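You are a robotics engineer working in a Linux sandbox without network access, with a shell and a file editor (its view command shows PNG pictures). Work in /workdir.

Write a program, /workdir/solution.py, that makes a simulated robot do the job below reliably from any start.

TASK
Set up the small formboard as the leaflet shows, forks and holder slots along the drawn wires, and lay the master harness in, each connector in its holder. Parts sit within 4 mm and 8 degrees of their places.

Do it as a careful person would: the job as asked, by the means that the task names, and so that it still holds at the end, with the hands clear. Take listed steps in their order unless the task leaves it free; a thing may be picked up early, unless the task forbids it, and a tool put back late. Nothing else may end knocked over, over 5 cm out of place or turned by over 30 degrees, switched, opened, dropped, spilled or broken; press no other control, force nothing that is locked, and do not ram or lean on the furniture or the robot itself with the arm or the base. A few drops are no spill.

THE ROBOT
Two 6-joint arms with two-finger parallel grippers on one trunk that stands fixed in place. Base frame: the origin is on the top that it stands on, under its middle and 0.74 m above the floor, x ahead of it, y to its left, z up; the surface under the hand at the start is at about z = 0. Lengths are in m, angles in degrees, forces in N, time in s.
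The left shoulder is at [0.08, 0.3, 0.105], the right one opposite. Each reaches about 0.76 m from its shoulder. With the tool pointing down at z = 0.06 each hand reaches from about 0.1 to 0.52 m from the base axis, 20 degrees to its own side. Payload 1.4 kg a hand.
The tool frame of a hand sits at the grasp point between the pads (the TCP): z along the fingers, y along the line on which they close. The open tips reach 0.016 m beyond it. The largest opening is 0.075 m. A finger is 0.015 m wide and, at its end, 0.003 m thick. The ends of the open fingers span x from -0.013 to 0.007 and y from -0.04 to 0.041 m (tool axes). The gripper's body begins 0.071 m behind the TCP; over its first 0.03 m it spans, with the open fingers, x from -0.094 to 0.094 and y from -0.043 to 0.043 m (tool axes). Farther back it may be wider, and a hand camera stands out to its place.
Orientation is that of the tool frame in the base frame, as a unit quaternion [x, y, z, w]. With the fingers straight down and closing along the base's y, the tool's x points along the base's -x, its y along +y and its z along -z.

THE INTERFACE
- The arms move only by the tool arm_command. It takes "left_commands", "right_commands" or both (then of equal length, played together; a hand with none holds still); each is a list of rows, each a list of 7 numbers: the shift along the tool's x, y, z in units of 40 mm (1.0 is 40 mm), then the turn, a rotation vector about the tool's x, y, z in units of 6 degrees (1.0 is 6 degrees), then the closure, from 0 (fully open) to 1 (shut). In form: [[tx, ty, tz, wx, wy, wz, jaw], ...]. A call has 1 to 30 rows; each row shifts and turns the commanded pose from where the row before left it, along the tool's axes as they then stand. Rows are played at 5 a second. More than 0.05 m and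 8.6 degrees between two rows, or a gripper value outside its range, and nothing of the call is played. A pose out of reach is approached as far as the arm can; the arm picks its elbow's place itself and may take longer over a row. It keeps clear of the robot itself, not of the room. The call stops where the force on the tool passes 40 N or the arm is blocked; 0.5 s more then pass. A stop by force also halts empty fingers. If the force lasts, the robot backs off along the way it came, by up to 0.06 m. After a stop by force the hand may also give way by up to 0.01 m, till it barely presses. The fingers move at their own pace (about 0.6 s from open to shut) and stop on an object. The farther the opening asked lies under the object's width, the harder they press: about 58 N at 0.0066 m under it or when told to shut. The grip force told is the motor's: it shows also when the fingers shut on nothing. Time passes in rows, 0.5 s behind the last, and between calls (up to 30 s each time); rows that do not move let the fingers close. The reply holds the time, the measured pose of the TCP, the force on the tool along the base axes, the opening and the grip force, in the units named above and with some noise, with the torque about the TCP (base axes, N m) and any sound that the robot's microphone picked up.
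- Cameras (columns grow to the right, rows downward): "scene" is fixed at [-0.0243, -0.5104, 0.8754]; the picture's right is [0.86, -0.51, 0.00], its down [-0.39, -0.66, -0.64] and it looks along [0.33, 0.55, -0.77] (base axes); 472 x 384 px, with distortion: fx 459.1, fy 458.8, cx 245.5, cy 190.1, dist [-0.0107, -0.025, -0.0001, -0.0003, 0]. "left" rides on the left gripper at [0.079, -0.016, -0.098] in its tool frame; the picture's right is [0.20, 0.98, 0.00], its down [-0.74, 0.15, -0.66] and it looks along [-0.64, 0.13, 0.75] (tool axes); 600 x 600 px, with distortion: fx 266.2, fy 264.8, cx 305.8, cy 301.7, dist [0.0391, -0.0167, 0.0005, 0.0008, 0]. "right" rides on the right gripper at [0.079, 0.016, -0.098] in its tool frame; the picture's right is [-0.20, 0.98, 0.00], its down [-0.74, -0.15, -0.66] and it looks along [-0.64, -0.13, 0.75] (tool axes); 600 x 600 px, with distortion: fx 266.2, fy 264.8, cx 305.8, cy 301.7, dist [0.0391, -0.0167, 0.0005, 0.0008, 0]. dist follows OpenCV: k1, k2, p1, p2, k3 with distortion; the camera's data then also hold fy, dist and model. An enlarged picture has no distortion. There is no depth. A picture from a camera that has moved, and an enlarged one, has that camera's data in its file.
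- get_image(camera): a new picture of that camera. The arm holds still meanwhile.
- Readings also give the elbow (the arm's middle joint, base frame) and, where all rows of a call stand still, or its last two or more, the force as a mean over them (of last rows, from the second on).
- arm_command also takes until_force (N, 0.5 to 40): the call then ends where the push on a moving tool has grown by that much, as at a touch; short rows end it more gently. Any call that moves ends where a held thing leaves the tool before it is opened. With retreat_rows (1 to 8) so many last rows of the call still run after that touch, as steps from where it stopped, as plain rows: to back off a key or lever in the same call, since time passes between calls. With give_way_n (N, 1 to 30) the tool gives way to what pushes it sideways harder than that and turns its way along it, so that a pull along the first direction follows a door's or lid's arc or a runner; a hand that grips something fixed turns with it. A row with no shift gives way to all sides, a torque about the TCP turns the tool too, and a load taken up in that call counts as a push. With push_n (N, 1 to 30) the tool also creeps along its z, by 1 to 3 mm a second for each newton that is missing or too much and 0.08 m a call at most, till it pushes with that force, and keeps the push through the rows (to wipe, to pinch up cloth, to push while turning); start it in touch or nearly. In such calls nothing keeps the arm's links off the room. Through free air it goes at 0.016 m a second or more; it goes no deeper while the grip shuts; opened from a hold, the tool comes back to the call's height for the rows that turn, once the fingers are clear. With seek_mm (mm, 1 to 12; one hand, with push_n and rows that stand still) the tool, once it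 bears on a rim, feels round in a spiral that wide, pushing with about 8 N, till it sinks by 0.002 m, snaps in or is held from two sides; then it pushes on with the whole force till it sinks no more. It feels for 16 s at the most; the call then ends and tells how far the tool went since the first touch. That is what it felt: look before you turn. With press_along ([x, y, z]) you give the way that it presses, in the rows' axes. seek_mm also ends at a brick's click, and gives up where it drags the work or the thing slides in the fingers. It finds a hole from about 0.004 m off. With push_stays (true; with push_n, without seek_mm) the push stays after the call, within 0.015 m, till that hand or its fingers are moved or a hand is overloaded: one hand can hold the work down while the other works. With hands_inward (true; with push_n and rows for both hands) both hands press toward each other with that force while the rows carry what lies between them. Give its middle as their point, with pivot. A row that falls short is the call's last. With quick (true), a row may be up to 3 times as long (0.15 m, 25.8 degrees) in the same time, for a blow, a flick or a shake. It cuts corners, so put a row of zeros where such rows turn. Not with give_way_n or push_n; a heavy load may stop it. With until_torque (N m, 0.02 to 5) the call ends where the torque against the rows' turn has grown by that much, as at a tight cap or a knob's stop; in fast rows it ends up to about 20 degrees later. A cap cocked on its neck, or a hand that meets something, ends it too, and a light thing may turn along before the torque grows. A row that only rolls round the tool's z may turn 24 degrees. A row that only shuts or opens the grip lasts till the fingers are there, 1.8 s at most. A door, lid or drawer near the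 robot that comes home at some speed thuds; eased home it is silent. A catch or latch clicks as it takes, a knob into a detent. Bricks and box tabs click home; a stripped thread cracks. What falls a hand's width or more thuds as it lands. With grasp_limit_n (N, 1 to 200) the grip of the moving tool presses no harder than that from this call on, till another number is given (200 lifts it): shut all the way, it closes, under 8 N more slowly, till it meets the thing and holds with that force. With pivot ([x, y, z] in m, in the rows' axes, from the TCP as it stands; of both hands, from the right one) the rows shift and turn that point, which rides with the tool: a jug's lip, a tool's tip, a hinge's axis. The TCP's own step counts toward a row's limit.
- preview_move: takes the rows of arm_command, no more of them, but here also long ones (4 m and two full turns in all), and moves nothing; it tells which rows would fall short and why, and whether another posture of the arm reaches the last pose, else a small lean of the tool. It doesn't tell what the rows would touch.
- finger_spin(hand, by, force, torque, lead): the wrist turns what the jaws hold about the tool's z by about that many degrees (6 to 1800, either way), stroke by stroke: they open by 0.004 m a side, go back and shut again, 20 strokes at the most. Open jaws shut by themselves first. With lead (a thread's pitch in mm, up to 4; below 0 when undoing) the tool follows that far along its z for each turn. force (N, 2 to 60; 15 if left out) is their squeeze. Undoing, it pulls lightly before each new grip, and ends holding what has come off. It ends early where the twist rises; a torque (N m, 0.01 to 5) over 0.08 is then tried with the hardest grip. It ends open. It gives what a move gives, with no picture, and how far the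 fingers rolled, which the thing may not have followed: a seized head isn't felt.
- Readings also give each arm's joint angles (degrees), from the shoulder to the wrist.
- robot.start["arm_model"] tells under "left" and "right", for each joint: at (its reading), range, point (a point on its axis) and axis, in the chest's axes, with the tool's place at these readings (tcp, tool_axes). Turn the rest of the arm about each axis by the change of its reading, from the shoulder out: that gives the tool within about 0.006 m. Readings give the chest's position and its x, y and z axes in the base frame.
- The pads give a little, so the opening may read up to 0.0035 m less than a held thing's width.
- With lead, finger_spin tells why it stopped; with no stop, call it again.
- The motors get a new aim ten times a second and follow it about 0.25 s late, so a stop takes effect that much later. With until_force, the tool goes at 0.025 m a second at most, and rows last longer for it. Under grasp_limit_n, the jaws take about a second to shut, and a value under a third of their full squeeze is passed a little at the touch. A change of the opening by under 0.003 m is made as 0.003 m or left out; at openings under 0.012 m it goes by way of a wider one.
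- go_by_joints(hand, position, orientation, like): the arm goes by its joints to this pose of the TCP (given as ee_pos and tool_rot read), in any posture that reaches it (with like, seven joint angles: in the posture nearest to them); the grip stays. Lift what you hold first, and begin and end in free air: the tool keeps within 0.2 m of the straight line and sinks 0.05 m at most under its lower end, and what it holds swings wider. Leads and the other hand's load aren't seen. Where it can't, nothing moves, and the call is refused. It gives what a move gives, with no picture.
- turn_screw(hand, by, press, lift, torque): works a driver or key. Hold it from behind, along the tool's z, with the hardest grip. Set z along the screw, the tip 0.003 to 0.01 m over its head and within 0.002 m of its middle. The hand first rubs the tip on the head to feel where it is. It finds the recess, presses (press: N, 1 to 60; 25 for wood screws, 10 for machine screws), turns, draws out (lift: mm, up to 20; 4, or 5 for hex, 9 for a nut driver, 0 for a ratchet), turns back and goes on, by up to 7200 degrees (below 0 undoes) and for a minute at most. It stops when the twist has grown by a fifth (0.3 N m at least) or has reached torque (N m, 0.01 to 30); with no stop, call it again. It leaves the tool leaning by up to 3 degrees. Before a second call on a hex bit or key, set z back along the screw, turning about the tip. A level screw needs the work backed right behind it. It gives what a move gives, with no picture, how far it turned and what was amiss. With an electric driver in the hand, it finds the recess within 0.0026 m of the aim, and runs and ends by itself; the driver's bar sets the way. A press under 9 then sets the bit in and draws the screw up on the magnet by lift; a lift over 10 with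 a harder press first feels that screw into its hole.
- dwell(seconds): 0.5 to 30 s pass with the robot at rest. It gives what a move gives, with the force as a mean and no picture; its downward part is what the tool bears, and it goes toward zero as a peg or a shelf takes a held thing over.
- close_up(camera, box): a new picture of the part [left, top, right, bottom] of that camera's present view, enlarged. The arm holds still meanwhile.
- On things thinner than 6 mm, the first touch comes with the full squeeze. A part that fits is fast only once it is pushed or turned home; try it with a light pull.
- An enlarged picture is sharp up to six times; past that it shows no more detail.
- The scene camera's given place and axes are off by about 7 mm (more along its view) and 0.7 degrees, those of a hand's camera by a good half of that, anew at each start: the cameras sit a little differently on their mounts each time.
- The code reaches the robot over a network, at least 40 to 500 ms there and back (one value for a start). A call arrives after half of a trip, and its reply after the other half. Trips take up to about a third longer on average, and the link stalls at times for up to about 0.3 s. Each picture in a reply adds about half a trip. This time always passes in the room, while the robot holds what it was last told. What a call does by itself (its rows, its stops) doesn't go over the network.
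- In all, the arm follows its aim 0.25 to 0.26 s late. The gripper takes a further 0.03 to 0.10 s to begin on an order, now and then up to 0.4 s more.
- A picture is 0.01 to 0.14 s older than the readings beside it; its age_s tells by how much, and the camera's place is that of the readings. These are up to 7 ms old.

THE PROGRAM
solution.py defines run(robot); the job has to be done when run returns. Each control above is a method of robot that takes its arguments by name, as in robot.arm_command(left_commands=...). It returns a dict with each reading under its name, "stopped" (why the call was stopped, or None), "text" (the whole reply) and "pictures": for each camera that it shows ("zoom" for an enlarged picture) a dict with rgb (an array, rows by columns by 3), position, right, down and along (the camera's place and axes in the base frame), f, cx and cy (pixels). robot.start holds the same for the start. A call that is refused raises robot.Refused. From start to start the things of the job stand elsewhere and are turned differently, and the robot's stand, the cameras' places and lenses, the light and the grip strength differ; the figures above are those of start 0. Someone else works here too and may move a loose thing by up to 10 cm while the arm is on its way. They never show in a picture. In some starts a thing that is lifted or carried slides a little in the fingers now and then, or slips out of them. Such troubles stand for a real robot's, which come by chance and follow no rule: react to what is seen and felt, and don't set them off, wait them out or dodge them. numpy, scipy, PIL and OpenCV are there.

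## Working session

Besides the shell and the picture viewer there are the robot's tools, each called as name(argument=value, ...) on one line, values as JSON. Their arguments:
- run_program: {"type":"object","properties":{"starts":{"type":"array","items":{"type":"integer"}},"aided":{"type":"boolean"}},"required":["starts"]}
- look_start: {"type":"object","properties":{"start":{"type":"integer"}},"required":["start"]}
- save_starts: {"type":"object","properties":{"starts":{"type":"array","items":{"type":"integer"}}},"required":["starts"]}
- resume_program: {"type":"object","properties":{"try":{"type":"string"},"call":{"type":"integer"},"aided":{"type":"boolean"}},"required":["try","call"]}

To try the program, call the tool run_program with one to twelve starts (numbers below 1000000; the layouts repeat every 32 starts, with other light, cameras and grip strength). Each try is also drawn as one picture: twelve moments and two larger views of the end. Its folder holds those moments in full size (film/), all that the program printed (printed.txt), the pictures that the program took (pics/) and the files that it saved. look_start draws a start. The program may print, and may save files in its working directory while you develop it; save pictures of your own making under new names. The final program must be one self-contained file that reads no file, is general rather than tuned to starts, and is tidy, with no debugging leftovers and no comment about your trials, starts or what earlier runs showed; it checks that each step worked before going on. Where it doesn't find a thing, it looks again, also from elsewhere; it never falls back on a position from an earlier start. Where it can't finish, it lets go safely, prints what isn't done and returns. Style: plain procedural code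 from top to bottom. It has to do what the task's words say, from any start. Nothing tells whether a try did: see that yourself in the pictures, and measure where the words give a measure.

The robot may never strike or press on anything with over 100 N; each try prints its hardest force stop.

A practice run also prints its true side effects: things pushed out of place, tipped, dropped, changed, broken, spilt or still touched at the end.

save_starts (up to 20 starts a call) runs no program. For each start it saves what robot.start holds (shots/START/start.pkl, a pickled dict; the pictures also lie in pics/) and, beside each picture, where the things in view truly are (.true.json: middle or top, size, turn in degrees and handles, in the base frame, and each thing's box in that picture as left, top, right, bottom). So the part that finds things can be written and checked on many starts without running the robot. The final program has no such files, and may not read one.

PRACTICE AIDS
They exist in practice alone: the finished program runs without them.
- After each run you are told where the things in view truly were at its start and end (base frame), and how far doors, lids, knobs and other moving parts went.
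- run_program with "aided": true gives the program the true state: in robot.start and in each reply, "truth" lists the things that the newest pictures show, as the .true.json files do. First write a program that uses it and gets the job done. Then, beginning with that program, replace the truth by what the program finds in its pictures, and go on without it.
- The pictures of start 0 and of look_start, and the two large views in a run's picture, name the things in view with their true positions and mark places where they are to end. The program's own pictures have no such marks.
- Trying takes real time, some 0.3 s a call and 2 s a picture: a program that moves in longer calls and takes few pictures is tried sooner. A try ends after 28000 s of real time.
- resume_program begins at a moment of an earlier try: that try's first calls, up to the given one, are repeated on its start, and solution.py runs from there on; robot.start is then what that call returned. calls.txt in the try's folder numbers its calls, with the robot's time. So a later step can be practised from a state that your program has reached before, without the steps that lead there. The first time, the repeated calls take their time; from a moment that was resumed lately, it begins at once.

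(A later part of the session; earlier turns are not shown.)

```bash
cd /workdir/dev; cat src/12_handle.py
```

```text
# ---------------------------------------------------------------- measuring at the work

def in_axes_of(pose, covariance):
    """A covariance that is given along the outer axes, in the axes of this pose."""
    turned = np.kron(np.eye(2), pose[:3, :3])
    return turned.T @ covariance @ turned


def fit_from_here(job, arm, thing, guesses, covariance, reaches=(20, 14, 9, 6, 4, 3, 2)):
    """Take a picture of a thing and fit it from each guess, the likeliest first; return the best fit."""
    others, middle = others_than(job, thing), carry_point(guesses[0], KINDS[thing.kind].middle)
    if thing.kind == "harness":
        picture = take_picture(job, arm)
        view = harness_view(job, picture, others)
        fits = [fit_shape([view], KINDS["harness"].shape, guess, in_axes_of(guess, covariance), reaches[1:]) for guess in guesses]
        scores = [fit.count for fit in fits]
    else:
        picture = take_picture(job, arm, middle - 0.006 * guesses[0][:3, 2], 0.09)
        view = part_view(job, picture, thing.kind, middle, others)
        fits = [fit_part([view], thing.kind, guess, in_axes_of(guess, covariance), reaches) for guess in guesses]
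        scores = [fit.score for fit in fits]
    scores[0] += 0.08 * abs(scores[0])
    fit = fits[np.argmax(scores)]
    keep(job, "fit", picture=picture, thing=thing, pose=fit.pose, guesses=guesses, covariance=covariance)  # DEV
    note(job, "    fit", " ".join(f"{f.match:.2f}" for f in fits[:6]), "|", round(fit.match, 2), round(fit.count), round(getattr(fit, "cover", 0)), mmdeg(inverse(guesses[0]) @ fit.pose))  # DEV
    return fit


def is_good(fit):
    return fit.match > 0.35 and fit.count > 30


def measure_load(job, arm):
    """Find how a thing lies in the fingers; where the picture doesn't tell, that stays as it was."""
    thing, tool = arm.load, tool_of(arm)
    known, eye = tool @ thing.in_hand, (tool @ mount_of(arm))[:3, 3]
    sight = unit(known[:3, 3] - eye)
    slides = [(0, 0, 0), (0, 7, 0), (6, 3, 0), (-6, 3, 0), (0, 3, 12), (0, 3, -12)]
    spins = (0, -30, 30) if thing.kind == "post" and abs(sight @ known[:3, 2]) < 0.9 else (0,)
    guesses = [tool @ shift(x * MM, 0, z * MM) @ turn(Y, angle * DEG) @ thing.in_hand @ turn(Z, spin * DEG)
               for x, z, angle in slides for spin in spins]
    turning = np.array([4, 4, 4] if thing.kind == "harness" else [0.25, 6, 0.25]) * DEG
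    covariance = in_axes_of(inverse(tool), spread([3 * MM, 1.2 * MM, 3 * MM], turning))
    covariance[3:, 3:] += (len(spins) > 1) * (20 * DEG) ** 2 * np.outer(known[:3, 2], known[:3, 2])
    fit = fit_from_here(job, arm, thing, guesses, covariance)
    if not is_good(fit):
        note(job, "    in hand: UNSEEN")  # DEV
        return
    known = tool_of(arm) @ thing.in_hand
    moved = carry_point(fit.pose, KINDS[thing.kind].middle) - carry_point(known, KINDS[thing.kind].middle)
    has_slid = (length(np.cross(moved, sight)) > 2.5 * MM or length(moved) > 5 * MM
                or length(np.cross(fit.pose[:3, 2], known[:3, 2])) > 5 * DEG)
    doubtful_depth = 0.0 if has_slid or thing.kind == "harness" else 0.5 * (moved @ sight)
    note(job, "    in hand: across", round(length(np.cross(moved, sight)) / MM, 1), "along", round(moved @ sight / MM, 1), "slid" * bool(has_slid))  # DEV
    thing.in_hand = inverse(tool_of(arm)) @ shift(*-doubtful_depth * sight) @ fit.pose


def measure_seat(job, arm, stop):
    """Where a stop is, as this arm sees its plate from here; None if the plate isn't there. The block may get moved."""
    if stop.plate is None:
        return stop.pose
    picture, pose = take_picture(job, arm), getattr(job, stop.plate)
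    view = plate_view(picture, screens(job, picture) + thing_boxes(job.things))
    fit = fit_shape([view], BOARD if stop.plate == "board" else BLOCK, pose, spread(2 * MM, 0.5 * DEG), (8, 6, 4, 3, 2, 2))
    keep(job, "plate", picture=picture, plate=stop.plate, pose=fit.pose)  # DEV
    note(job, "    plate", round(fit.match, 2), round(fit.count), mmdeg(inverse(pose @ stop.pose) @ fit.pose @ stop.pose))  # DEV
    off = inverse(pose @ stop.pose) @ fit.pose @ stop.pose
    if stop.plate == "block" and (fit.match < 0.68 or length(off[:2, 3]) > 4 * MM or abs(heading(off)) > 0.7 * DEG):
        note(job, "    block SHIFTED")  # DEV
        job.is_stale = True
    return fit.pose @ stop.pose if fit.match > (0.8 if job.is_stale else 0.5) and fit.count > 40 else None


# ---------------------------------------------------------------- taking a thing up

GAPS = np.array([8 * MM, 5.5 * MM, LEAST_GAP])
STILL = [np.zeros(6)]


def lose(job, thing, pose):
    """Give up what is known of a thing, but for the pose near which to look for it."""
    note(job, "  LOST", thing.kind, np.round(pose[:3, 3], 3))  # DEV
    thing.pose, job.things = pose, others_than(job, thing)
    job.lost.append(thing)


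def widest_gap(job, arm, thing, tool, width):
    """The widest gap beside a thing with which the fingers keep clear at a grasp, and how clear."""
    obstacles, gaps = obstacles_for(job, arm, thing), GAPS[-1:] if width < THIN else GAPS
    clearance = np.array([stance_clearance(arm, tool[None], np.array([width]), gap, obstacles)[0][0] for gap in gaps])
    guarded = guard_clearance(arm, joints_for(arm, np.array([tool] * len(gaps))), width + 2 * gaps)
    best = np.argmax(np.minimum(clearance, gaps / 2) + np.minimum(guarded - 4 * MM, 0))
    return gaps[best], clearance[best]


def is_holding(job, arm):
    """Whether the load is still between the fingers; one that has left them is given up as lost."""
    if arm.load is not None and job.reply[arm.side + "_width"] < max(arm.opening - 8 * MM, 1.5 * MM):
        lose(job, arm.load, tool_of(arm) @ arm.load.in_hand)
        arm.load = None
    return arm.load is not None


def rise(job, arm, way):
    """Lift the hand along its way up from wherever on it it is: gently at first."""
    ahead = [pose for pose in way if pose[2, 3] > tool_of(arm)[2, 3] + 2 * MM]
    for poses, speed in ((ahead[:-3], 0.18), (ahead[-3:], 0.4)):
        if poses:
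            follow(job, arm, poses, speed)


def look_again(job, arm, thing):
    """Fit a thing that is at rest, as this arm sees it from here."""
    return fit_from_here(job, arm, thing, [thing.pose], spread([3 * MM, 3 * MM, 0.8 * MM], np.array([1.5, 1.5, 4]) * DEG))


def has_gone(job, arm, thing):
    """Whether a thing is seen not to be where it was; the fingers may hide too much of it to tell."""
    fit = look_again(job, arm, thing)
    note(job, "  above", fit.in_sight, round(fit.match, 2), round(pose_gap(fit.pose, thing.pose)[0] / MM, 1))  # DEV
    return pose_gap(fit.pose, thing.pose)[0] > 5 * MM if is_good(fit) else fit.in_sight > 90


def close_in(job, arm, thing, way, width):
    """Go down around a thing, making sure that it is still there, and shut the fingers; return whether they have it."""
    if follow(job, arm, way[-2:1:-1], 0.3) or settle(job, arm, way[2]) > 4 * MM:
        note(job, "  blocked above", state(job, arm, way[2]))  # DEV
        return False
    if has_gone(job, arm, thing) or follow(job, arm, way[:1], 0.15) or settle(job, arm, way[0]) > 4 * MM:
        note(job, "  blocked", state(job, arm, way[0]))  # DEV
        return False
    note(job, "  down", state(job, arm, way[0]))  # DEV
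    opening, arm.load = arm.opening, thing
    is_caught = -4.5 * MM < set_opening(job, arm, width) - width < 3 * MM
    note(job, "  shut", state(job, arm, way[0]))  # DEV
    if not is_caught:
        arm.load = None
        set_opening(job, arm, opening)
    return is_caught


def take_up(job, move):
    """Look at a thing from above, grasp it and lift it; return whether it is in the hand."""
    arm, thing = move.arm, move.thing
    way = way_up(arm, thing.pose @ move.grasp)
    above = joints_for(arm, way[-1])
    is_roomy = arm_clearance(arm, above[None], obstacles_for(job, arm), FULL_OPENING)[0] > TRAVEL_MARGIN
    if not use_arm(job, arm):
        return False
    arm.opening = FULL_OPENING if is_roomy else move.width + 2 * LEAST_GAP
    if not travel(job, arm, above):
        return False
    fit = look_again(job, arm, thing)
    if not is_good(fit):
        lose(job, thing, thing.pose)
        return False
    thing.pose, thing.in_hand, way = fit.pose, inverse(move.grasp), way_up(arm, fit.pose @ move.grasp)
    gap, clearance = widest_gap(job, arm, thing, way[0], move.width)
    note(job, "  gap", gap, round(clearance * 1000, 1))  # DEV
    if clearance < 0:
        return False
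    set_opening(job, arm, move.width + 2 * gap)
    if close_in(job, arm, thing, way, move.width):
        job.things = others_than(job, thing)
    else:
        lose(job, thing, thing.pose)
    rise(job, arm, way)
    note(job, "  lifted", state(job, arm, way[-1]))  # DEV
    return is_holding(job, arm)


# ---------------------------------------------------------------- putting a thing down

def press_down(job, arm, goal, aside=np.zeros(3), **options):
    """Press the load down lightly, with a small step aside; return whether the tool has come down to its goal."""
    turned = tool_of(arm)[:3, :3]
    play(job, arm, [np.append(aside @ turned, np.zeros(3))] + STILL * 5, push_n=9.0, press_along=(-turned[2]).tolist(), **options)
    note(job, "  pressed", (aside * 1000).round(1), options, state(job, arm, goal))  # DEV
    return tool_of(arm)[2, 3] - goal[2, 3] < 7 * MM


def press_home(job, arm, goal):
    """Press the load into its seat. Where it sticks on the rim, yield to the rim's push, and at last feel for the hole."""
    aside = np.zeros(3)
    for _ in range(3):
        if press_down(job, arm, goal, aside):
            return True
        aside = np.clip(np.multiply(job.reply[arm.side + "_force"], [1, 1, 0]) / 4, -2, 2) * MM
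    return press_down(job, arm, goal, seek_mm=3.0)


def let_go(job, arm):
    """Take the weight of the arm off the load, open the fingers and lift the hand away."""
    way = way_up(arm, tool_of(arm))
    gap, _ = widest_gap(job, arm, arm.load, way[0], arm.opening)
    bearing = np.clip(job.reply[arm.side + "_force"][2] / 3, 0, 5) * MM
    play(job, arm, [np.append(way[0][2, :3] * bearing, np.zeros(3))] + STILL)
    note(job, "  eased", state(job, arm, way[0]))  # DEV
    arm.load = None
    set_opening(job, arm, max(arm.opening, job.reply[arm.side + "_width"]) + 2 * gap)
    note(job, "  opened", gap, state(job, arm, way[0]))  # DEV
    rise(job, arm, way)


def is_seated(job, arm, thing, stop):
    """Look whether a thing sits all the way down at a stop, and the right way round."""
    seat = measure_seat(job, arm, stop)
    if seat is None:
        return False
    guesses = [shift(z=height * MM) @ seat for height in range(0, 15, 2)]
    guesses += [seat @ turn(Z, spin * DEG) for spin in range(90, 360 // KINDS[thing.kind].symmetry, 90)]
    fit = fit_from_here(job, arm, thing, guesses, spread([0.5 * MM, 0.5 * MM, MM], DEG), (9, 6, 4, 3, 2))
    note(job, "    seated within", is_good(fit) and round(farthest_off(thing.kind, fit.pose, seat) / MM, 1))  # DEV
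    return is_good(fit) and farthest_off(thing.kind, fit.pose, seat) < SEATED


def lower_into(job, arm, stop):
    """From above a stop, measure the load and its seat and bring the two together; return whether it went in."""
    thing = arm.load
    entry = 0.0 if stop.plate is None else 27 * MM if thing.kind == "harness" else PEG_LENGTH * MM
    way = way_up(arm, stop_poses(job, [stop])[0] @ inverse(thing.in_hand))
    waypoints = [pose for pose in way[::-1] if way[0][2, 3] + entry + 16 * MM < pose[2, 3] < tool_of(arm)[2, 3] - 5 * MM]
    if follow(job, arm, waypoints + [shift(z=entry + 14 * MM) @ way[0]]) or not is_holding(job, arm):
        return False
    seat = measure_seat(job, arm, stop)
    if seat is None:
        return False
    measure_load(job, arm)
    goal = seat @ inverse(thing.in_hand)
    if widest_gap(job, arm, thing, goal, arm.opening)[1] < -MM or follow(job, arm, [shift(z=entry + 4 * MM) @ goal], 0.2):
        return False
    settle(job, arm, shift(z=entry + 4 * MM) @ goal, 0.5 * MM)
    note(job, "  entry", state(job, arm, shift(z=entry + 4 * MM) @ goal))  # DEV
    follow(job, arm, [shift(z=-1.5 * MM) @ goal], 0.05, until_force=10.0)
    note(job, "  lowered", state(job, arm, goal))  # DEV
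    if not is_holding(job, arm) or stop.plate is None:
        return is_holding(job, arm)
    return press_home(job, arm, goal)


def put_down(job, arm, stop):
    """Take the load to a stop, leave it there and look at it; return whether it was left there."""
    thing, seat = arm.load, stop_poses(job, [stop])[0]
    arrived = travel(job, arm, joints_for(arm, way_up(arm, seat @ inverse(thing.in_hand))[-1]))
    if not is_holding(job, arm) or not arrived:
        return False
    for _ in range(2):
        if lower_into(job, arm, stop):
            let_go(job, arm)
            thing.pose, thing.moves = seat, thing.moves + 1
            if stop.plate is not None and thing.kind != "harness" and is_seated(job, arm, thing, stop):
                job.things.append(thing)
            else:
                lose(job, thing, seat)
            return True
        if not is_holding(job, arm):
            break
    rise(job, arm, way_up(arm, seat @ inverse(thing.in_hand)))
    return False


def lay_down(job, arm, tool):
    """Lower the load toward a pose of the tool till it touches, and let go of it."""
    thing, way = arm.load, way_up(arm, tool)
    arrived = travel(job, arm, joints_for(arm, way[-1]))
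    if is_holding(job, arm) and arrived:
        follow(job, arm, [*way[-2:0:-1], shift(z=-MM) @ tool], 0.12, until_force=8.0)
    if is_holding(job, arm) and arrived:
        pose = tool_of(arm) @ thing.in_hand
        let_go(job, arm)
        lose(job, thing, pose)


def put_back(job, arm, width):
    """Leave the load where it was taken from or, failing that, on a free spot of the table."""
    thing = arm.load
    lay_down(job, arm, thing.pose @ inverse(thing.in_hand))
    for _ in range(3):
        if not is_holding(job, arm):
            return
        options = present_hold(arm, width)
        move = (move_by_waiting_stop(job, thing, options, []) if thing.kind == "harness"
                else move_by_lying_stop(job, thing, options))
        if move is not None:
            arm.setbacks.append(stop_poses(job, [move.stop])[0] @ move.grasp)
            lay_down(job, arm, arm.setbacks[-1])


def present_hold(arm, width):
    return [(arm, Record(poses=inverse(arm.load.in_hand)[None], widths=np.array([width]), costs=np.zeros(1)))]


def make_move(job, move, places):
    """Take a thing up and bring it on, choosing its stop anew by how it has come to lie in the fingers.

    Each pose of the tool at which something fails is kept as a setback, which later plans avoid.
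    """
    arm, thing = move.arm, move.thing
    note(job, describe(job, move))  # DEV
    if not take_up(job, move):
        note(job, "  SETBACK not taken")  # DEV
        arm.setbacks.append(thing.pose @ move.grasp)
        return
    for _ in range(4):
        measure_load(job, arm)
        onward = plan_move(job, thing, present_hold(arm, move.width), places)
        note(job, " ", onward and describe(job, onward))  # DEV
        if onward is None:
            break
        if put_down(job, arm, onward.stop) or not is_holding(job, arm):
            return
        note(job, "  SETBACK not put")  # DEV
        arm.setbacks.append(stop_poses(job, [onward.stop])[0] @ onward.grasp)
    note(job, "  SETBACK put back")  # DEV
    arm.setbacks.append(thing.pose @ move.grasp)
    put_back(job, arm, move.width)
```

```bash
cd /workdir/dev; cat src/19_main.py src/05_parts.py
```

```text
# ---------------------------------------------------------------- the job

JOB = [None]  # DEV


def new_job(robot):
    return Record(robot=robot, reply=robot.start, arms={side: new_arm(robot.start, side) for side in SIDES},
                  random=np.random.default_rng(0), board=None, block=None, leaflet=None, table=None,
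                  things=[], lost=[], sightings=[], pictures=[], is_stale=False)


def find_fixtures(job):
    if job.block is None:
        find_block(job)
    if job.leaflet is None:
        find_leaflet(job)


def look_around(job):
    """Calibrate the arms and find everything on the table; return whether the board was found."""
    if not all(calibrate_arm(job, arm) for arm in job.arms.values()):
        return False
    find_fixtures(job)
    for side in SIDES[::-1]:
        survey(job, job.arms[side])
    find_fixtures(job)
    calibrate_on_block(job)
    find_table(job)
    find_missing(job)
    search(job)
    return True


def search(job, around=None):
    """Take new pictures of the table, or of its part around a point, for as long as something is missing."""
    for _ in range(1 if around is not None else 2):
        if missing_kinds(job):
            note(job, "SEARCH", missing_kinds(job), around)  # DEV
            job.pictures = []
            for arm in job.arms.values() if around is None else nearest_arms(job, around):
                survey(job, arm, around)
            if around is None:
                find_fixtures(job)
            find_missing(job)


def look_afresh(job):
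    """Forget the block and all that isn't in its place, and find them anew."""
    for thing in loose_things(job):
        job.things = others_than(job, thing)
    job.block, job.is_stale = None, False
    search(job)


def find_lost(job):
    """Look for what has been lost from sight: where it was last, then around there, then everywhere."""
    while job.lost:
        thing, known = job.lost.pop(), len(job.things)
        if thing.kind == "harness" or inspect(job, thing.kind, middle_of(thing)) is None:
            search(job, middle_of(thing))
            search(job)
        for found in job.things[known:]:
            found.moves = thing.moves


def next_places(job):
    """The empty places of the first step that isn't done."""
    return next(filter(None, (empty_places(job, places) for places in STEPS + [[HARNESS_PLACE]])), [])


def work(job):
    """Make one move after another. Where there is none, look afresh a few times before giving up."""
    dead_ends = 0
    for _ in range(70):
        places = next_places(job)
        if not places or dead_ends > 3 or any(arm.load is not None for arm in job.arms.values()):
            return
        move = next_move(job, places)
        if move is None:
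            note(job, "STUCK")  # DEV
            dead_ends += 1
        else:
            make_move(job, move, places)
            find_lost(job)
        if move is None or job.is_stale:
            look_afresh(job)


def clear_hands(job):
    """Lower what a hand still holds till it touches down, let go of it, and park both arms."""
    for arm in job.arms.values():
        if is_holding(job, arm):
            play(job, arm, [np.append(-0.01 * tool_of(arm)[2, :3], np.zeros(3))] * 30, until_force=10.0)
            let_go(job, arm)
    for arm in job.arms.values():
        park(job, arm)


def run(robot):
    job = new_job(robot)
    JOB[0] = job  # DEV
    try:
        if look_around(job):
            say(job, "missing", missing_kinds(job), time.process_time())  # DEV
            save_job(job, "job.pkl")  # DEV
            work(job)
        else:
            print("The board wasn't found.")
    except robot.Refused as refusal:
        print("The robot refused a call:", refusal)
    clear_hands(job)
    undone = [place[0] for place in empty_places(job, PLACES + [HARNESS_PLACE])]
    print("Not in place: " + ", ".join(undone) if undone else "The formboard is set up and the harness is laid in.")


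# ---------------------------------------------------------------- the parts and the harness

def peg_piece():
    return loft((0, -4.75, 4.75, -4.75, 4.75), (2.1 - PEG_LENGTH, -4.75, 4.75, -4.75, 4.75), (-PEG_LENGTH, -3, 3, -3, 3))


def fork_pieces():
    return [bevelled(7, 11.5, 13.3)] + mirrored(loft((13.3, -7, 7, 6.5, 11.5), (34.8, -7, 7, 6.5, 11.5), (40.1, -7, 7, 10, 11.5)))


def holder_pieces():
    walls = [(10, 4), (20, 4), (25, 1.5)]
    return ([bevelled(18.5, 16.5, 10), loft(*[(z, -18.5, wall - 18.5, -16.5, 16.5) for z, wall in walls])]
            + mirrored(loft(*[(z, -14.5, 14.5, 16.5 - wall, 16.5) for z, wall in walls]))
            + mirrored(loft(*[(z, 18.5 - wall, 18.5, 7.5, 16.5) for z, wall in walls])))


def resting_turns(spins):
    """Ways that a part may rest: upright, leaning or lying (by tilt, bearing and spin), or upside down."""
    tilt, bearing, spin = grid(np.array([22, 45, 67, 90]), np.arange(0, 360, 15), np.array(spins)) * DEG
    yaws = turn(Z, np.arange(0, 180, 10 if len(spins) > 1 else 180) * DEG)
    return np.concatenate([yaws, turn(Z, bearing) @ turn(Y, tilt) @ turn(Z, spin), yaws @ turn(X, np.pi)])


def grasp_pose(spin, tilt, along, aside, height):
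    """The tool in the axes of a thing, with the middle of its pads at this place on the thing's faces."""
    return turn(Z, spin) @ shift(along, aside, height) @ turn(Y, np.pi - tilt) @ shift(z=-8 * MM)


def face_grasps(shape, spin, aside, width, is_round):
    """Grasps on two opposite faces of a part, each with a cost by how well the pads bear and the camera sees."""
    tilt, along, height = grid(np.r_[-145, -120:121:10, 145] * DEG, np.arange(-12, 13, 3) * MM,
                               np.arange(9 * MM, shape.points[:, 2].max(), (7 if is_round else 3) * MM))
    poses = grasp_pose(spin, tilt, along, aside, height)
    pad_x, pad_z = grid(np.arange(-6, 6.1, 1.5) * MM, np.arange(-9, 15.1, 1.5) * MM)
    pad, inward = carry(poses, np.column_stack([pad_x, 0 * pad_x, pad_z])), (width / 2 - 0.5 * MM) * poses[0, :3, 1]
    bearing = np.all([height_over(pad + side * inward, shape.planes[:len(shape.body)]) < 0 for side in (-1, 1)], 0)
    area = bearing.sum(1) * (6.0 if is_round else 2.25)
    off_axis = np.abs(np.sum(pad @ turn(Z, spin)[:3, 0] * bearing, 1)) / np.maximum(bearing.sum(1), 1)
    costs = 90 / np.maximum(area, 1) + off_axis / (8 * MM) + np.abs(along) / (30 * MM) + 0.4 * (tilt / (50 * DEG)) ** 2
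    costs += (tilt < -5 * DEG) * (1.5 if is_round else 0.7) + 3 * (width < THIN)
    keep = (area > 60) & (off_axis < 9 * MM) & (np.abs(along) < (4 + np.abs(tilt) / DEG / 6) * MM)
    if width < THIN:
        fingers = both_fingers(width + 2 * LEAST_GAP)
        keep[keep] = (height_over(carry(poses[keep], fingers[:, :3]), shape.planes) - fingers[:, 3]).min(1) > 2 * MM
    return [(turned @ pose, width, cost) for turned in turn(Z, np.arange(0, 360, 15 if is_round else 180) * DEG)
            for pose, cost in zip(poses[keep], costs[keep])]


def grasp_table(grasps):
    poses, widths, costs = (np.array(column) for column in zip(*grasps))
    return Record(poses=poses, widths=widths, costs=costs)


def askew_grasps(grasps, corners):
    """Grasps that meet the faces at an angle, for a part that can't be reached squarely."""
    return grasp_table([(turned @ pose, 2 * np.abs(corners @ (turned @ pose)[:3, 1]).max(), cost + 4 + abs(skew) / 15)
                        for skew in (-30, -15, 15, 30) for turned in [turn(Z, skew * DEG)]
                        for pose, width, cost in grasps if width > THIN and cost < 2.2])


def part_kind(body, symmetry, faces, blob=None):
    """A part has its origin at its shoulder, z up its body, its peg below, and x along the wire.

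    It is grasped on pairs of faces: (their heading, how far their middle lies aside, their distance).
    """
    corners = np.vstack(body) / MM
    low, high = corners.min(0), corners.max(0)
    steps = [np.linspace(a + 3, b - 3, int((b - a) / 7) + 1) for a, b in zip(low, high)]
    balls = [(*point, 3.5) for point in grid(*steps).T] + [(0, 0, -4, 5.5), (0, 0, -9, 5.5)]
    shape, is_round = solid(body, [peg_piece()]), symmetry == 4
    grasps = [grasp for spin, aside, width in faces for grasp in face_grasps(shape, spin * DEG, aside * MM, width * MM, is_round)]
    return Record(shape=shape, symmetry=symmetry, boxes=[(low, high), ((-5, -5, -PEG_LENGTH), (5, 5, 0))],
                  balls=np.array(balls) * MM, middle=np.array([0, 0, high[2] / 2 * MM]), blob=blob or body,
                  turns=resting_turns([0] if is_round else range(0, 180, 30)), grasps=grasp_table(grasps),
                  askew=None if is_round else askew_grasps(grasps, corners * MM))


# The harness has the axes of the board, with its origin on the middle line of its trunk.
TRUNK_RADIUS, BRANCH_RADIUS, SLEEVE_RADIUS, CONNECTOR_HALF = 4.5, 3.5, 6.5, np.array([13.0, 11.0, 9.0])
TUBES = [(-140, 0, 140, 0, TRUNK_RADIUS), (-70, 0, -70, 60, BRANCH_RADIUS), (60, 0, 60, 58, BRANCH_RADIUS),
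         (72, 70, 135, 70, BRANCH_RADIUS), (0, 0, 0, -58, BRANCH_RADIUS), (-12, -70, -85, -70, BRANCH_RADIUS),
         (60, 59, 71, 70, BRANCH_RADIUS), (0, -59, -11, -70, BRANCH_RADIUS)]
SLEEVES = [(x - 10, 0, x + 10, 0, SLEEVE_RADIUS) for x in (-70, 0, 60)]
HARNESS_ON_TABLE, HARNESS_ON_BOARD = 9 * MM, 19 * MM


def tube_piece(x0, y0, x1, y1, radius):
    along = shift(x0 * MM, y0 * MM) @ turn(Z, np.arctan2(y1 - y0, x1 - x0)) @ turn(Y, 90 * DEG)
    return carry(along, lathe((0, radius), (np.hypot(x1 - x0, y1 - y0), radius)))


def harness_grasps(boxes):
    """Grasps across the tubes near the middle of the harness, where the fingers clear the rest of it."""
    grasps = []
    for index, (x0, y0, x1, y1, radius) in enumerate(TUBES[:6]):
        spin, tilt, along, height = grid(np.array([0, np.pi]), np.arange(-20, 41, 10) * DEG,
                                         np.arange(8, np.hypot(x1 - x0, y1 - y0) - 7, 4) * MM, np.array([2, 4]) * MM)
        tube = shift(x0 * MM, y0 * MM) @ turn(Z, np.arctan2(y1 - y0, x1 - x0))
        tools = tube @ shift(along) @ grasp_pose(spin, tilt, 0, 0, height)
        fingers = np.vstack([both_fingers(2 * (radius + gap) * MM) for gap in (0, 4, 8)])
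        rest = [box(np.eye(4), *corners) for corners in boxes[:index] + boxes[index + 1:]]
        clearance = np.concatenate([box_clearance(carry(part, fingers[:, :3]), fingers[:, 3], rest) for part in np.array_split(tools, 8)])
        lever = length(tools[:, :2, 3])
        costs = lever / 0.025 + height / (8 * MM) + (tilt / (45 * DEG)) ** 2 + 3 * MM / clearance.clip(MM)
        keep = (clearance > 2 * MM) & (lever < 0.1)
        grasps += [(tool, 2 * radius * MM, cost) for tool, cost in zip(tools[keep], costs[keep])]
    return grasp_table(grasps)


def harness_kind():
    boxes = [((min(x0, x1) - r * (y0 != y1), min(y0, y1) - r * (x0 != x1), -r),
              (max(x0, x1) + r * (y0 != y1), max(y0, y1) + r * (x0 != x1), r)) for x0, y0, x1, y1, r in TUBES + SLEEVES]
    balls = [(*point, 0, r + 1) for x0, y0, x1, y1, r in TUBES for point in points_along((x0, y0), (x1, y1), 12)]
    connectors = []
    for _, x, y, angle in STEPS[3]:
        half = CONNECTOR_HALF[[1, 0, 2]] if angle % 180 else CONNECTOR_HALF
        boxes.append(((x, y, 0) - half, (x, y, 0) + half))
        balls += [(x + dx, y + dy, 0, 10) for dx in (-5, 5) for dy in (-5, 5)]
        connectors.append(loft(*[(z, x - half[0], x + half[0], y - half[1], y + half[1]) for z in (-half[2], half[2])]))
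    shape = solid([tube_piece(*tube) for tube in TUBES + SLEEVES], connectors, 3 * MM)
    return Record(shape=shape, symmetry=1, boxes=boxes, balls=np.array(balls) * MM, middle=np.zeros(3),
                  grasps=harness_grasps(boxes), askew=None)


HOLDER = part_kind(holder_pieces(), 1, [(0, 0, 33), (90, 0, 37), (0, -14.5, 4), (0, 14.5, 4)],
                   [loft(*[(z, -18.5, 18.5, -16.5, 16.5) for z in (0, 25)])])
KINDS = {"fork": part_kind(fork_pieces(), 2, [(0, 0, 23), (90, 0, 14), (0, -9, 5), (0, 9, 5)]),
         "post": part_kind([lathe((0, 7.5), (31.5, 7.5), (39.2, 4))], 4, [(0, 0, 15)]),
         "harness": harness_kind(), **dict.fromkeys(HOLDERS, HOLDER)}
```

```bash
cd /workdir/dev; cat src/03_shapes.py src/04_vision.py
```

```text
# ---------------------------------------------------------------- shapes

def loft(*levels):
    """The corners of a convex piece from level rectangles (z, x from, x to, y from, y to)."""
    return np.array([(x, y, z) for z, x0, x1, y0, y1 in levels for x in (x0, x1) for y in (y0, y1)]) * MM


def lathe(*levels):
    """The corners of a convex round piece from level circles (z, radius)."""
    angles = np.arange(24) * 15 * DEG
    return np.array([(r * np.cos(a), r * np.sin(a), z) for z, r in levels for a in angles]) * MM


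def bevelled(x, y, z, bevel=0.7):
    """The corners of a block with bevelled edges that stands on the origin, from its half sides and its height."""
    u, v = x - bevel, y - bevel
    return loft((0, -u, u, -v, v), (z, -u, u, -v, v),
                *[(height, *sides) for height in (bevel, z - bevel) for sides in ((-x, x, -v, v), (-u, u, -y, y))])


def mirrored(piece):
    return [piece, piece * [1, -1, 1]]


def piece_planes(pieces):
    """The bounding planes of convex pieces, padded to one array."""
    planes = [np.unique(ConvexHull(piece).equations.round(7), axis=0) for piece in pieces]
    most = max(len(rows) for rows in planes)
    return np.array([np.vstack([rows] + [rows[:1]] * (most - len(rows))) for rows in planes])


def height_over(points, planes):
    """About how far points lie outside convex pieces that are given by their planes; below zero inside."""
    parts = np.array_split(np.reshape(points, (-1, 3)), np.size(points) // 3000 + 1)
    heights = [(planes[..., :3] @ part.T + planes[..., 3:]).max(1).min(0) for part in parts]
    return np.concatenate(heights).reshape(np.shape(points)[:-1])


def solid(body, peg=(), step=1.2 * MM):
    """A shape made of convex pieces, with points along its edges and the two faces at each."""
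    pieces = list(body) + list(peg)
    planes = piece_planes(pieces)
    rows = []
    for index, piece in enumerate(pieces):
        hull = ConvexHull(piece)
        for face, corner in itertools.product(range(len(hull.simplices)), range(3)):
            other = hull.neighbors[face, corner]
            normals = hull.equations[[face, other], :3]
            start, end = piece[np.delete(hull.simplices[face], corner)]
            if other > face and normals[0] @ normals[1] < 0.9995:
                rows += [[*point, *unit(end - start), *normals.ravel(), index < len(body)]
                         for point in points_along(start, end, step)]
    rows = np.array(rows)
    points, along, first, second = (rows[:, i:i + 3] for i in (0, 3, 6, 9))
    covered = np.zeros(len(rows), bool)
    for normal, other in ((first, second), (second, first)):
        inward = -unit(other - normal * np.sum(normal * other, 1)[:, None])
        covered |= height_over(points + (0.05 * normal + 0.15 * inward) * MM, planes) < 0
    free = ~covered
    return Record(pieces=pieces, body=list(body), planes=planes, points=points[free], along=along[free],
                  first=first[free], second=second[free], signed=rows[free, 12] > 0)


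def drawing(lines, step=2.5):
    """A flat shape from lines (x, y, x, y, signed) that are darker on their left where signed."""
    rows = []
    for x0, y0, x1, y1, signed in lines:
        start, end = np.array([x0, y0, 0.0]), np.array([x1, y1, 0.0])
        rows += [[*point * MM, *unit(end - start), signed] for point in points_along(start, end, step)]
    rows = np.array(rows)
    return Record(planes=None, points=rows[:, :3], along=rows[:, 3:6], signed=rows[:, 6] > 0)


def frame_lines(x, y, half_x, half_y, signed=True, corner=1.0, dark_inside=True):
    lines = [(x - half_x + corner, y - half_y, x + half_x - corner, y - half_y),
             (x + half_x, y - half_y + corner, x + half_x, y + half_y - corner),
             (x + half_x - corner, y + half_y, x - half_x + corner, y + half_y),
             (x - half_x, y + half_y - corner, x - half_x, y - half_y + corner)]
    return [(line if dark_inside else line[2:] + line[:2]) + (signed,) for line in lines]


def stroke_lines(x0, y0, x1, y1, half_width):
    dx, dy = unit(np.array([y1 - y0, x0 - x1], float)) * half_width
    return [(x0 + dx, y0 + dy, x1 + dx, y1 + dy, True), (x1 - dx, y1 - dy, x0 - dx, y0 - dy, True)]


def box(pose, low, high):
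    """An obstacle: a box between two corners (in mm) in the axes of a pose."""
    low, high = np.multiply(low, MM), np.multiply(high, MM)
    return Record(pose=pose @ shift(*(low + high) / 2), half=(high - low) / 2)


# The board, in its own axes: x along the trunk from white to orange, z up from its top.
# A place is (kind, x, y, the heading of the wire or of the holder's slot), in the leaflet's steps.
STEPS = [[("fork", -115, 0, 0), ("fork", -35, 0, 0), ("fork", 30, 0, 0), ("fork", 112, 0, 0)],
         [("fork", -70, 38, 90), ("fork", -55, -70, 0), ("fork", 108, 70, 0)],
         [("post", 74, 56, 0), ("post", -14, -56, 0)],
         [("green", -70, 80, -90), ("red", 155, 70, 180), ("white", -160, 0, 0),
          ("orange", 160, 0, 180), ("yellow", -105, -70, 0)]]
PLACES = [place for step in STEPS for place in step]
HOLDERS = [place[0] for place in STEPS[3]]
HARNESS_PLACE = ("harness", 0, 0, 0)
SPARE_HOLES = [(-150, 70), (-10, 70), (70, -60), (140, -70)]
BOARD_TOP, BOARD_HALF = 26.0, (201.0, 121.0)
BLOCK_TOP, BLOCK_HALF = 21.4, (140.0, 88.0)
BLOCK_HOLES = [(x, y) for x in (-112, -56, 0, 56, 112) for y in (-58, 0, 58)]
LEAFLET_WIDTH, LEAFLET_HEIGHT, LEAFLET_DEPTH, LEAFLET_SLOPE = 420.0, 297.0, 193.0, 62 * DEG
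HOLE_HALF, PEG_LENGTH = 6.2, 14.3


def board_drawing():
    lines = frame_lines(0, 0, 195, 115, dark_inside=False)
    for kind, x, y, angle in PLACES:
        if kind not in ("post", "white"):
            half = (8.95, 13.9) if kind == "fork" else (21.2, 19.2)
            lines += frame_lines(x, y, *(half[::-1] if angle % 180 else half))
    for start, end in [(-137, -126), (-104, -74), (-66, -46), (-24, -4), (4, 19), (41, 56), (64, 101), (123, 137)]:
        lines += stroke_lines(start, 0, end, 0, 3.3)
    for branch in [(-70, 5, -70, 27), (-70, 49, -70, 57), (0, -5, 0, -46), (60, 5, 60, 46), (82, 70, 97, 70),
                   (119, 70, 132, 70), (-22, -70, -44, -70), (-66, -70, -82, -70)]:
        lines += stroke_lines(*branch, 2.62)
    return drawing(lines)


def block_drawing():
    lines = frame_lines(0, 0, *BLOCK_HALF, signed=False)
    for x, y in BLOCK_HOLES:
        lines += frame_lines(x, y, HOLE_HALF, HOLE_HALF, signed=False, corner=2.0)
    return drawing(lines, 2.0)


BOARD, BLOCK = board_drawing(), block_drawing()
LEAFLET = drawing([(210, 0, -210, 0, True), (-210, 0, -210, 120, True), (210, 120, 210, 0, True)], 4.0)

# The fingers, in tool axes: their far edge and their thickness from the tip back.
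FINGER_Z = np.array([16.0, -11.0, -31.0, -43.0, -51.0, -66.0])
FINGER_BACK = np.array([-6.5, -31.5, -50.0, -70.0, -96.0, -96.0])
FINGER_THICK = np.array([3.0, 7.5, 16.8, 22.3, 26.0, 26.0])
FINGER_FRONT = 6.5


def finger_pieces(opening):
    inner = opening / 2 / MM
    levels = [(z, back, FINGER_FRONT, inner, inner + thick)
              for z, back, thick in zip(FINGER_Z, FINGER_BACK, FINGER_THICK)]
    return [piece for pair in zip(levels, levels[1:]) for piece in mirrored(loft(*pair))]


def gripper_pieces(opening):
    reach = max(opening / 2 / MM + 26, 43)
    return finger_pieces(opening) + [loft((-63, -96, 8, -reach, reach), (-86, -96, 8, -43, 43)),
                                     loft((-86, -75, -13, -31, 31), (-190, -75, -13, -31, 31))]


def finger_boxes(tool, opening):
    """Boxes that stand for the fingers where they hide something, a little clear of what they hold."""
    inner = opening / 2 / MM + 1
    return [box(tool, (back, y, near), (FINGER_FRONT + 1, y + thick, far))
            for far, near, back, thick in zip(FINGER_Z, FINGER_Z[1:], FINGER_BACK[1:], FINGER_THICK[1:])
            for y in (inner, -inner - thick)]


def box_clearance(centres, radii, obstacles):
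    """For each set of balls, how far it stays from the boxes (up to 30 mm; below zero inside)."""
    clearance = np.full(centres.shape[:-2], 0.03)
    centres = centres.astype(np.float32)
    low, high = (centres - radii[:, None]).min(-2) - 0.03, (centres + radii[:, None]).max(-2) + 0.03
    for obstacle in obstacles:
        middle, extent = obstacle.pose[:3, 3], np.abs(obstacle.pose[:3, :3]) @ obstacle.half
        near = np.all((middle + extent > low) & (middle - extent < high), -1)
        if near.any():
            local = np.abs((centres[near] - np.float32(middle)) @ np.float32(obstacle.pose[:3, :3]))
            x, y, z = np.moveaxis(local - np.float32(obstacle.half), -1, 0)
            outside = np.sqrt(np.maximum(x, 0) ** 2 + np.maximum(y, 0) ** 2 + np.maximum(z, 0) ** 2)
            distance = outside + np.minimum(np.maximum(np.maximum(x, y), z), 0)
            clearance[near] = np.minimum(clearance[near], (distance - radii).min(-1))
    return clearance


def ball_row(start, end, radius, step):
    return [(*point, radius) for point in np.linspace(start, end, int(length(np.subtract(end, start)) / step) + 2)]


def finger_balls():
    """Balls (x, y, z, radius) that fill one finger whose inner face is at y = 0, and points on its edges."""
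    balls, z = [], FINGER_Z[0] - 1.5
    while z > FINGER_Z[-1]:
        radius, back = np.interp(-z, -FINGER_Z, FINGER_THICK) / 2, np.interp(-z, -FINGER_Z, FINGER_BACK)
        step = max(4.0, 1.2 * radius)
        balls += ball_row((back + 1.4 * radius, radius, z), (FINGER_FRONT - radius, radius, z), radius, step)
        z -= step
    for face, edge in itertools.product((0, 1), (FINGER_BACK, np.full(6, FINGER_FRONT))):
        corners = np.column_stack([edge, face * FINGER_THICK, FINGER_Z])
        balls += [ball for pair in zip(corners, corners[1:]) for ball in ball_row(*pair, 0.0, 8.0)]
    return np.unique(np.array(balls), axis=0) * MM


FINGER_BALLS = finger_balls()
LEAST_GAP, THIN = 3.5 * MM, 6 * MM


def both_fingers(opening):
    return np.vstack([(FINGER_BALLS + [0, opening / 2, 0, 0]) * [1, side, 1, 1] for side in (-1, 1)])


# ---------------------------------------------------------------- pictures

CREAM = np.array([190.0, 183.0, 166.0])

# The range of hue and the least saturation of each thing, once the board looks cream.
COLOURS = {"red": (-16, 9, 0.5), "orange": (9, 30, 0.6), "yellow": (33, 58, 0.66), "post": (30, 105, 0.33),
           "green": (112, 155, 0.45), "fork": (203, 240, 0.45), "table": (150, 195, 0.17)}


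def take_picture(job, arm, point=None, size=None):
    """A picture from a hand's camera: its whole view, or enlarged to this size around a point."""
    lens, corner, width = arm.lens, np.zeros(2), arm.lens.size
    if point is not None:
        local = carry_point(inverse(tool_of(arm) @ mount_of(arm)), point)
        width = np.clip(lens.f * size * length(local) / local[2] ** 2, lens.size / 6, lens.size)
        corner = np.clip(lens.centre + lens.f * local[:2] / local[2] - width / 2, 0, lens.size - width)
    frame = [int(value) for value in (*corner, *(corner.astype(int) + int(width)))]
    shot = job.robot.close_up(camera=arm.side, box=frame)["pictures"]["zoom"]
    arm.joints = solve_joints(arm.side, read_camera(shot) @ inverse(arm.mount), NO_ERRORS)
    held = [] if arm.load is None else [carry(arm.load.in_hand, piece) for piece in KINDS[arm.load.kind].shape.pieces]
    return Record(arm=arm, joints=arm.joints, opening=arm.opening, held=held, rgb=shot["rgb"], f=shot["f"],
                  centre=np.array([shot["cx"], shot["cy"]]) - 0.5,
                  postures={side: other.joints for side, other in job.arms.items()})


def camera_of(picture):
    return tool_of(picture.arm, picture.joints) @ mount_of(picture.arm)


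def balanced(picture):
    """The picture, smoothed, with the colours set so that the board looks cream."""
    gain = 1.0 if picture.arm.gain is None else picture.arm.gain
    return cv2.GaussianBlur(picture.rgb.astype(np.float32), (0, 0), 0.8) * np.float32(gain)


def ramp(values, middle, width):
    return np.clip(0.5 + (values - middle) / width, 0, 1)


def colour_signal(picture, kind):
    """How far each pixel has the colour of a thing, from 0 to 1."""
    hue, saturation, value = cv2.split(cv2.cvtColor(balanced(picture), cv2.COLOR_RGB2HSV))
    if kind == "white":
        return ramp(saturation, 0.095, -0.04) * ramp(value, 125, 50)
    if kind == "pale":
        return ramp(saturation, 0.15, -0.08) * ramp(value, 65, 20)
    if kind == "harness":
        return ramp(value, 42, -16)
    low, high, least = COLOURS[kind]
    away = np.abs((hue - (low + high) / 2 + 180) % 360 - 180)
    return ramp(away, (high - low) / 2, -6) * ramp(saturation, least, 0.16) * ramp(value, 22, 12)


def project(view, points):
    """The pixels of points that are given in the camera's axes."""
    return view.centre + view.f * points[..., :2] / np.maximum(points[..., 2:], 0.005)


def pixel_rays(view, pixels):
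    return np.concatenate([(pixels - view.centre) / view.f, np.ones(np.shape(pixels)[:-1] + (1,))], -1)


def point_at_height(picture, pixels, height):
    camera = camera_of(picture)
    rays = pixel_rays(picture, pixels) @ camera[:3, :3].T
    return camera[:3, 3] + rays * ((camera[2, 3] - height) / np.maximum(-rays[..., 2:], 0.01))


def sample(image, pixels, outside=0.0):
    pixels = np.clip(pixels, -9000, 9000).astype(np.float32)
    flat = pixels.reshape(-1, pixels.shape[-2], 2)
    values = cv2.remap(image, flat, None, cv2.INTER_LINEAR, borderValue=(outside,) * 4)
    return values.reshape(pixels.shape[:-1] + image.shape[2:])


def outline(picture, pose, pieces, margin=0):
    """The mask of convex pieces whose pose is given in the camera's axes, grown by some pixels."""
    mask = np.zeros(picture.rgb.shape[:2], np.uint8)
    for piece in pieces:
        local = carry(pose, piece)
        if local[:, 2].max() > 0.01:
            pixels = np.clip(project(picture, local), -8000, 8000)
            cv2.fillConvexPoly(mask, cv2.convexHull((pixels * 8).round().astype(np.int32)), 1, shift=3)
    return grown(mask, margin)


def grown(mask, margin):
    return cv2.distanceTransform((mask == 0).astype(np.uint8), cv2.DIST_L2, 3) <= margin


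def box_corners(obstacle):
    return carry(obstacle.pose, np.array(list(itertools.product(*zip(-obstacle.half, obstacle.half)))))


def gripper_mask(picture, margin, with_load=True):
    """Where the camera's own gripper is in a picture; the margin is a length at the fingers."""
    pieces = gripper_pieces(picture.opening) + picture.held * with_load
    return outline(picture, inverse(mount_of(picture.arm)), pieces, margin * picture.f / 0.125)


def sight_blocked(eye, points, obstacles):
    """Whether a box stands between the eye and each point; both may be arrays."""
    return first_hit(eye, points - eye, obstacles) < 1


def first_hit(eye, ways, obstacles):
    """How many times its own length each way from the eye goes before it meets a box."""
    nearest = np.full(np.broadcast_shapes(np.shape(eye), np.shape(ways))[:-1], np.inf)
    for obstacle in obstacles:
        start, way = (eye - obstacle.pose[:3, 3]) @ obstacle.pose[:3, :3], ways @ obstacle.pose[:3, :3] + 1e-12
        first, second = (-obstacle.half - start) / way, (obstacle.half - start) / way
        enter, leave = np.minimum(first, second).max(-1), np.maximum(first, second).min(-1)
        nearest = np.where((0 < enter) & (enter < leave), np.minimum(nearest, enter), nearest)
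    return nearest


def depth_map(picture, obstacles):
    """The depth at which each pixel meets a box, reckoned on a coarse grid."""
    camera, size = camera_of(picture), picture.rgb.shape[0]
    steps = (np.arange(150) + 0.5) * size / 150 - 0.5
    ways = pixel_rays(picture, np.dstack(np.meshgrid(steps, steps))) @ camera[:3, :3].T
    depth = np.minimum(first_hit(camera[:3, 3], ways, obstacles), 9).astype(np.float32)
    return cv2.resize(depth, (size, size), interpolation=cv2.INTER_NEAREST)


# ---------------------------------------------------------------- fitting shapes to edges

def visible_edges(shape, pose):
    """The edge points of a shape that the camera sees: their indices, the way out, and their sign."""
    eye = inverse(pose)[:3, 3]
    if shape.planes is None:
        return np.arange(len(shape.points)), np.cross(shape.along, UP), shape.signed
    to_eye = unit(eye - shape.points)
    first, second = np.sum(shape.first * to_eye, 1), np.sum(shape.second * to_eye, 1)
    contour = first * second < 0
    crease = (np.minimum(first, second) > 0.12) & (np.sum(shape.first * shape.second, 1) < 0.9)
    index = np.flatnonzero(contour | crease)
    bulge = unit(shape.first[index] + shape.second[index])
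    out = unit(np.cross(shape.along[index], to_eye[index]))
    out *= np.where(np.sum(out * bulge, 1) < 0, -1, 1)[:, None]
    start = shape.points[index] + np.where(contour[index, None], 0.25 * out, 0.1 * bulge) * MM
    height = np.einsum("nk,pfk->npf", start, shape.planes[..., :3]) + shape.planes[..., 3]
    slope = np.einsum("nk,pfk->npf", to_eye[index], shape.planes[..., :3]) + 1e-12
    enter = np.where(slope < 0, -height / slope, -np.inf).max(2)
    leave = np.where(slope > 0, -height / slope, np.inf).min(2)
    crossed = enter < leave
    seen = ~(crossed & (leave > 0)).any(1)
    on_outline = contour[index] & ~crossed[:, :len(shape.body)].any(1) & shape.signed[index]
    return index[seen], out[seen], on_outline[seen]


def edge_view(picture, inside, hidden=False, obstacles=(), alike=False, faintest=0.02):
    """What a fit needs of a picture. Across a signed edge the inside signal falls by about 1, except where all is alike."""
    image = np.dstack([balanced(picture), inside]).astype(np.float32)
    image[hidden] = np.nan
    return Record(image=image, alike=np.zeros(image.shape[:2], np.uint8) + alike, f=picture.f, centre=picture.centre,
                  camera=camera_of(picture), obstacles=obstacles, faintest=faintest)


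def measure_edges(view, shape, pose, reach):
    """Look across each visible edge of the shape for the edge in the picture, this many pixels far."""
    local = inverse(view.camera) @ pose
    index, out, signed = visible_edges(shape, local)
    points, along = shape.points[index], shape.along[index]
    in_camera = carry(local, points)
    pixels = project(view, in_camera)
    tangent = unit(project(view, carry(local, points + 1e-4 * along)) - pixels)
    normal = np.column_stack([tangent[:, 1], -tangent[:, 0]])
    normal *= np.sign(np.sum(normal * (project(view, carry(local, points + 1e-4 * out)) - pixels), 1))[:, None]
    keep = (in_camera[:, 2] > 0.03) & np.isfinite(sample(view.image, pixels[None], np.nan)[0, :, 3])
    keep &= ~sight_blocked(view.camera[:3, 3], carry(pose, points), view.obstacles)
    if keep.sum() < 8:
        return None
    points, pixels, normal, tangent, signed = (a[keep] for a in (points, pixels, normal, tangent, signed))
    signed = signed & (sample(view.alike, (pixels + 2 * normal)[None])[0] == 0)
    steps = np.arange(-np.ceil(reach) - 3, np.ceil(reach) + 3.5)
    across = pixels[:, None] + normal[:, None] * steps[:, None]
    profile = sum(sample(view.image, across + side * tangent[:, None], np.nan) for side in (-1.5, 0, 1.5)) / 3
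    slope = np.nan_to_num(length(profile[:, 3:-1, :3] - profile[:, 1:-3, :3]))
    contrast = slope[:, 1:-1] / np.nan_to_num(profile[:, 3:-3, :3].max(2) + 60, nan=60)
    fall = np.nan_to_num(np.fmax(profile[:, :-6, 3], profile[:, 1:-5, 3]) - np.fmin(profile[:, 6:, 3], profile[:, 5:-1, 3]))
    strength = np.where(signed[:, None], ramp(fall, 0.25, 0.3) * ramp(contrast, view.faintest, 0.03),
                        ramp(contrast, 0.045, 0.05))
    peak = (slope[:, 1:-1] >= slope[:, :-2]) & (slope[:, 1:-1] >= slope[:, 2:])
    appeal = peak * strength * (1 + np.minimum(contrast, 0.3) * 3) * (1 - 0.6 * (steps[3:-3] / (reach + 1)) ** 2)
    rows, best = np.arange(len(points)), appeal.argmax(1)
    before, at, after = (slope[rows, best + k] for k in range(3))
    offset = steps[best + 3] + np.clip(0.5 * (before - after) / np.minimum(before - 2 * at + after, -1e-6), -1, 1)
    weight = (peak * strength)[rows, best]
    return Record(points=points, normal=normal, pixels=pixels, found=pixels + normal * offset[:, None],
                  weight=weight, signed=signed, matched=weight * np.exp(-(offset / 1.8) ** 2))


def edge_equations(view, edges, pose, scale):
    """The normal equations that pull the shape's edges onto those found, for a twist of the shape."""
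    local = inverse(view.camera) @ pose
    points = carry(local, edges.points)
    miss = np.sum((edges.found - project(view, points)) * edges.normal, 1)
    depth = np.maximum(points[:, 2:], 0.005)
    pull = np.column_stack([edges.normal, -np.sum(edges.normal * points[:, :2] / depth, 1)]) * view.f / depth
    pull = pull @ local[:3, :3]
    jacobian = np.hstack([pull, np.cross(edges.points, pull)])
    weight = edges.weight * np.where(edges.signed, 1.0, min(0.5, 1.5 / scale)) / (1 + (miss / scale) ** 2) ** 2 / 4
    return jacobian.T @ (jacobian * weight[:, None]), jacobian.T @ (weight * miss)


def fit_shape(views, shape, pose, covariance, reaches, prior=None, noise=np.zeros((6, 6))):
    """Fit the pose of a shape to pictures, held to a prior pose (the first guess, if none is given).

    Each picture may see the shape off that pose by the given noise. The result has the pose, its
    covariance, what the pictures alone tell of it, and the share of the shape's edges that they show.
    """
    prior, stiffness = pose if prior is None else prior, np.linalg.inv(covariance)
    sights, information = [Record(view=view, pose=pose) for view in views], np.zeros((6, 6))
    for reach in (*reaches, None):
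        for sight in sights:
            sight.edges = measure_edges(sight.view, shape, sight.pose, reach or 2)
        sights = [sight for sight in sights if sight.edges is not None]
        for narrowing in (1.0, 0.5, 0.35) if reach and sights else ():
            for sight in sights:
                told, pull = edge_equations(sight.view, sight.edges, sight.pose, max(reach * narrowing, 1.0))
                softening = np.linalg.inv(np.eye(6) + told @ noise)
                sight.told = softening @ told
                sight.pull = softening @ pull - sight.told @ to_twist(inverse(sight.pose) @ pose)
            information = sum(sight.told for sight in sights)
            pull = sum(sight.pull for sight in sights) + stiffness @ to_twist(inverse(pose) @ prior)
            step = np.linalg.solve(information + stiffness, pull)
            pose = pose @ from_twist(step)
            for sight in sights:
                sight.pose = pose @ from_twist(noise @ (sight.pull - sight.told @ step))
    matched = np.concatenate([[0]] + [sight.edges.matched for sight in sights])
    return Record(pose=pose, information=information, covariance=np.linalg.inv(information + stiffness),
                  sights=sights, match=matched.mean(), count=matched.sum(), in_sight=len(matched))
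```

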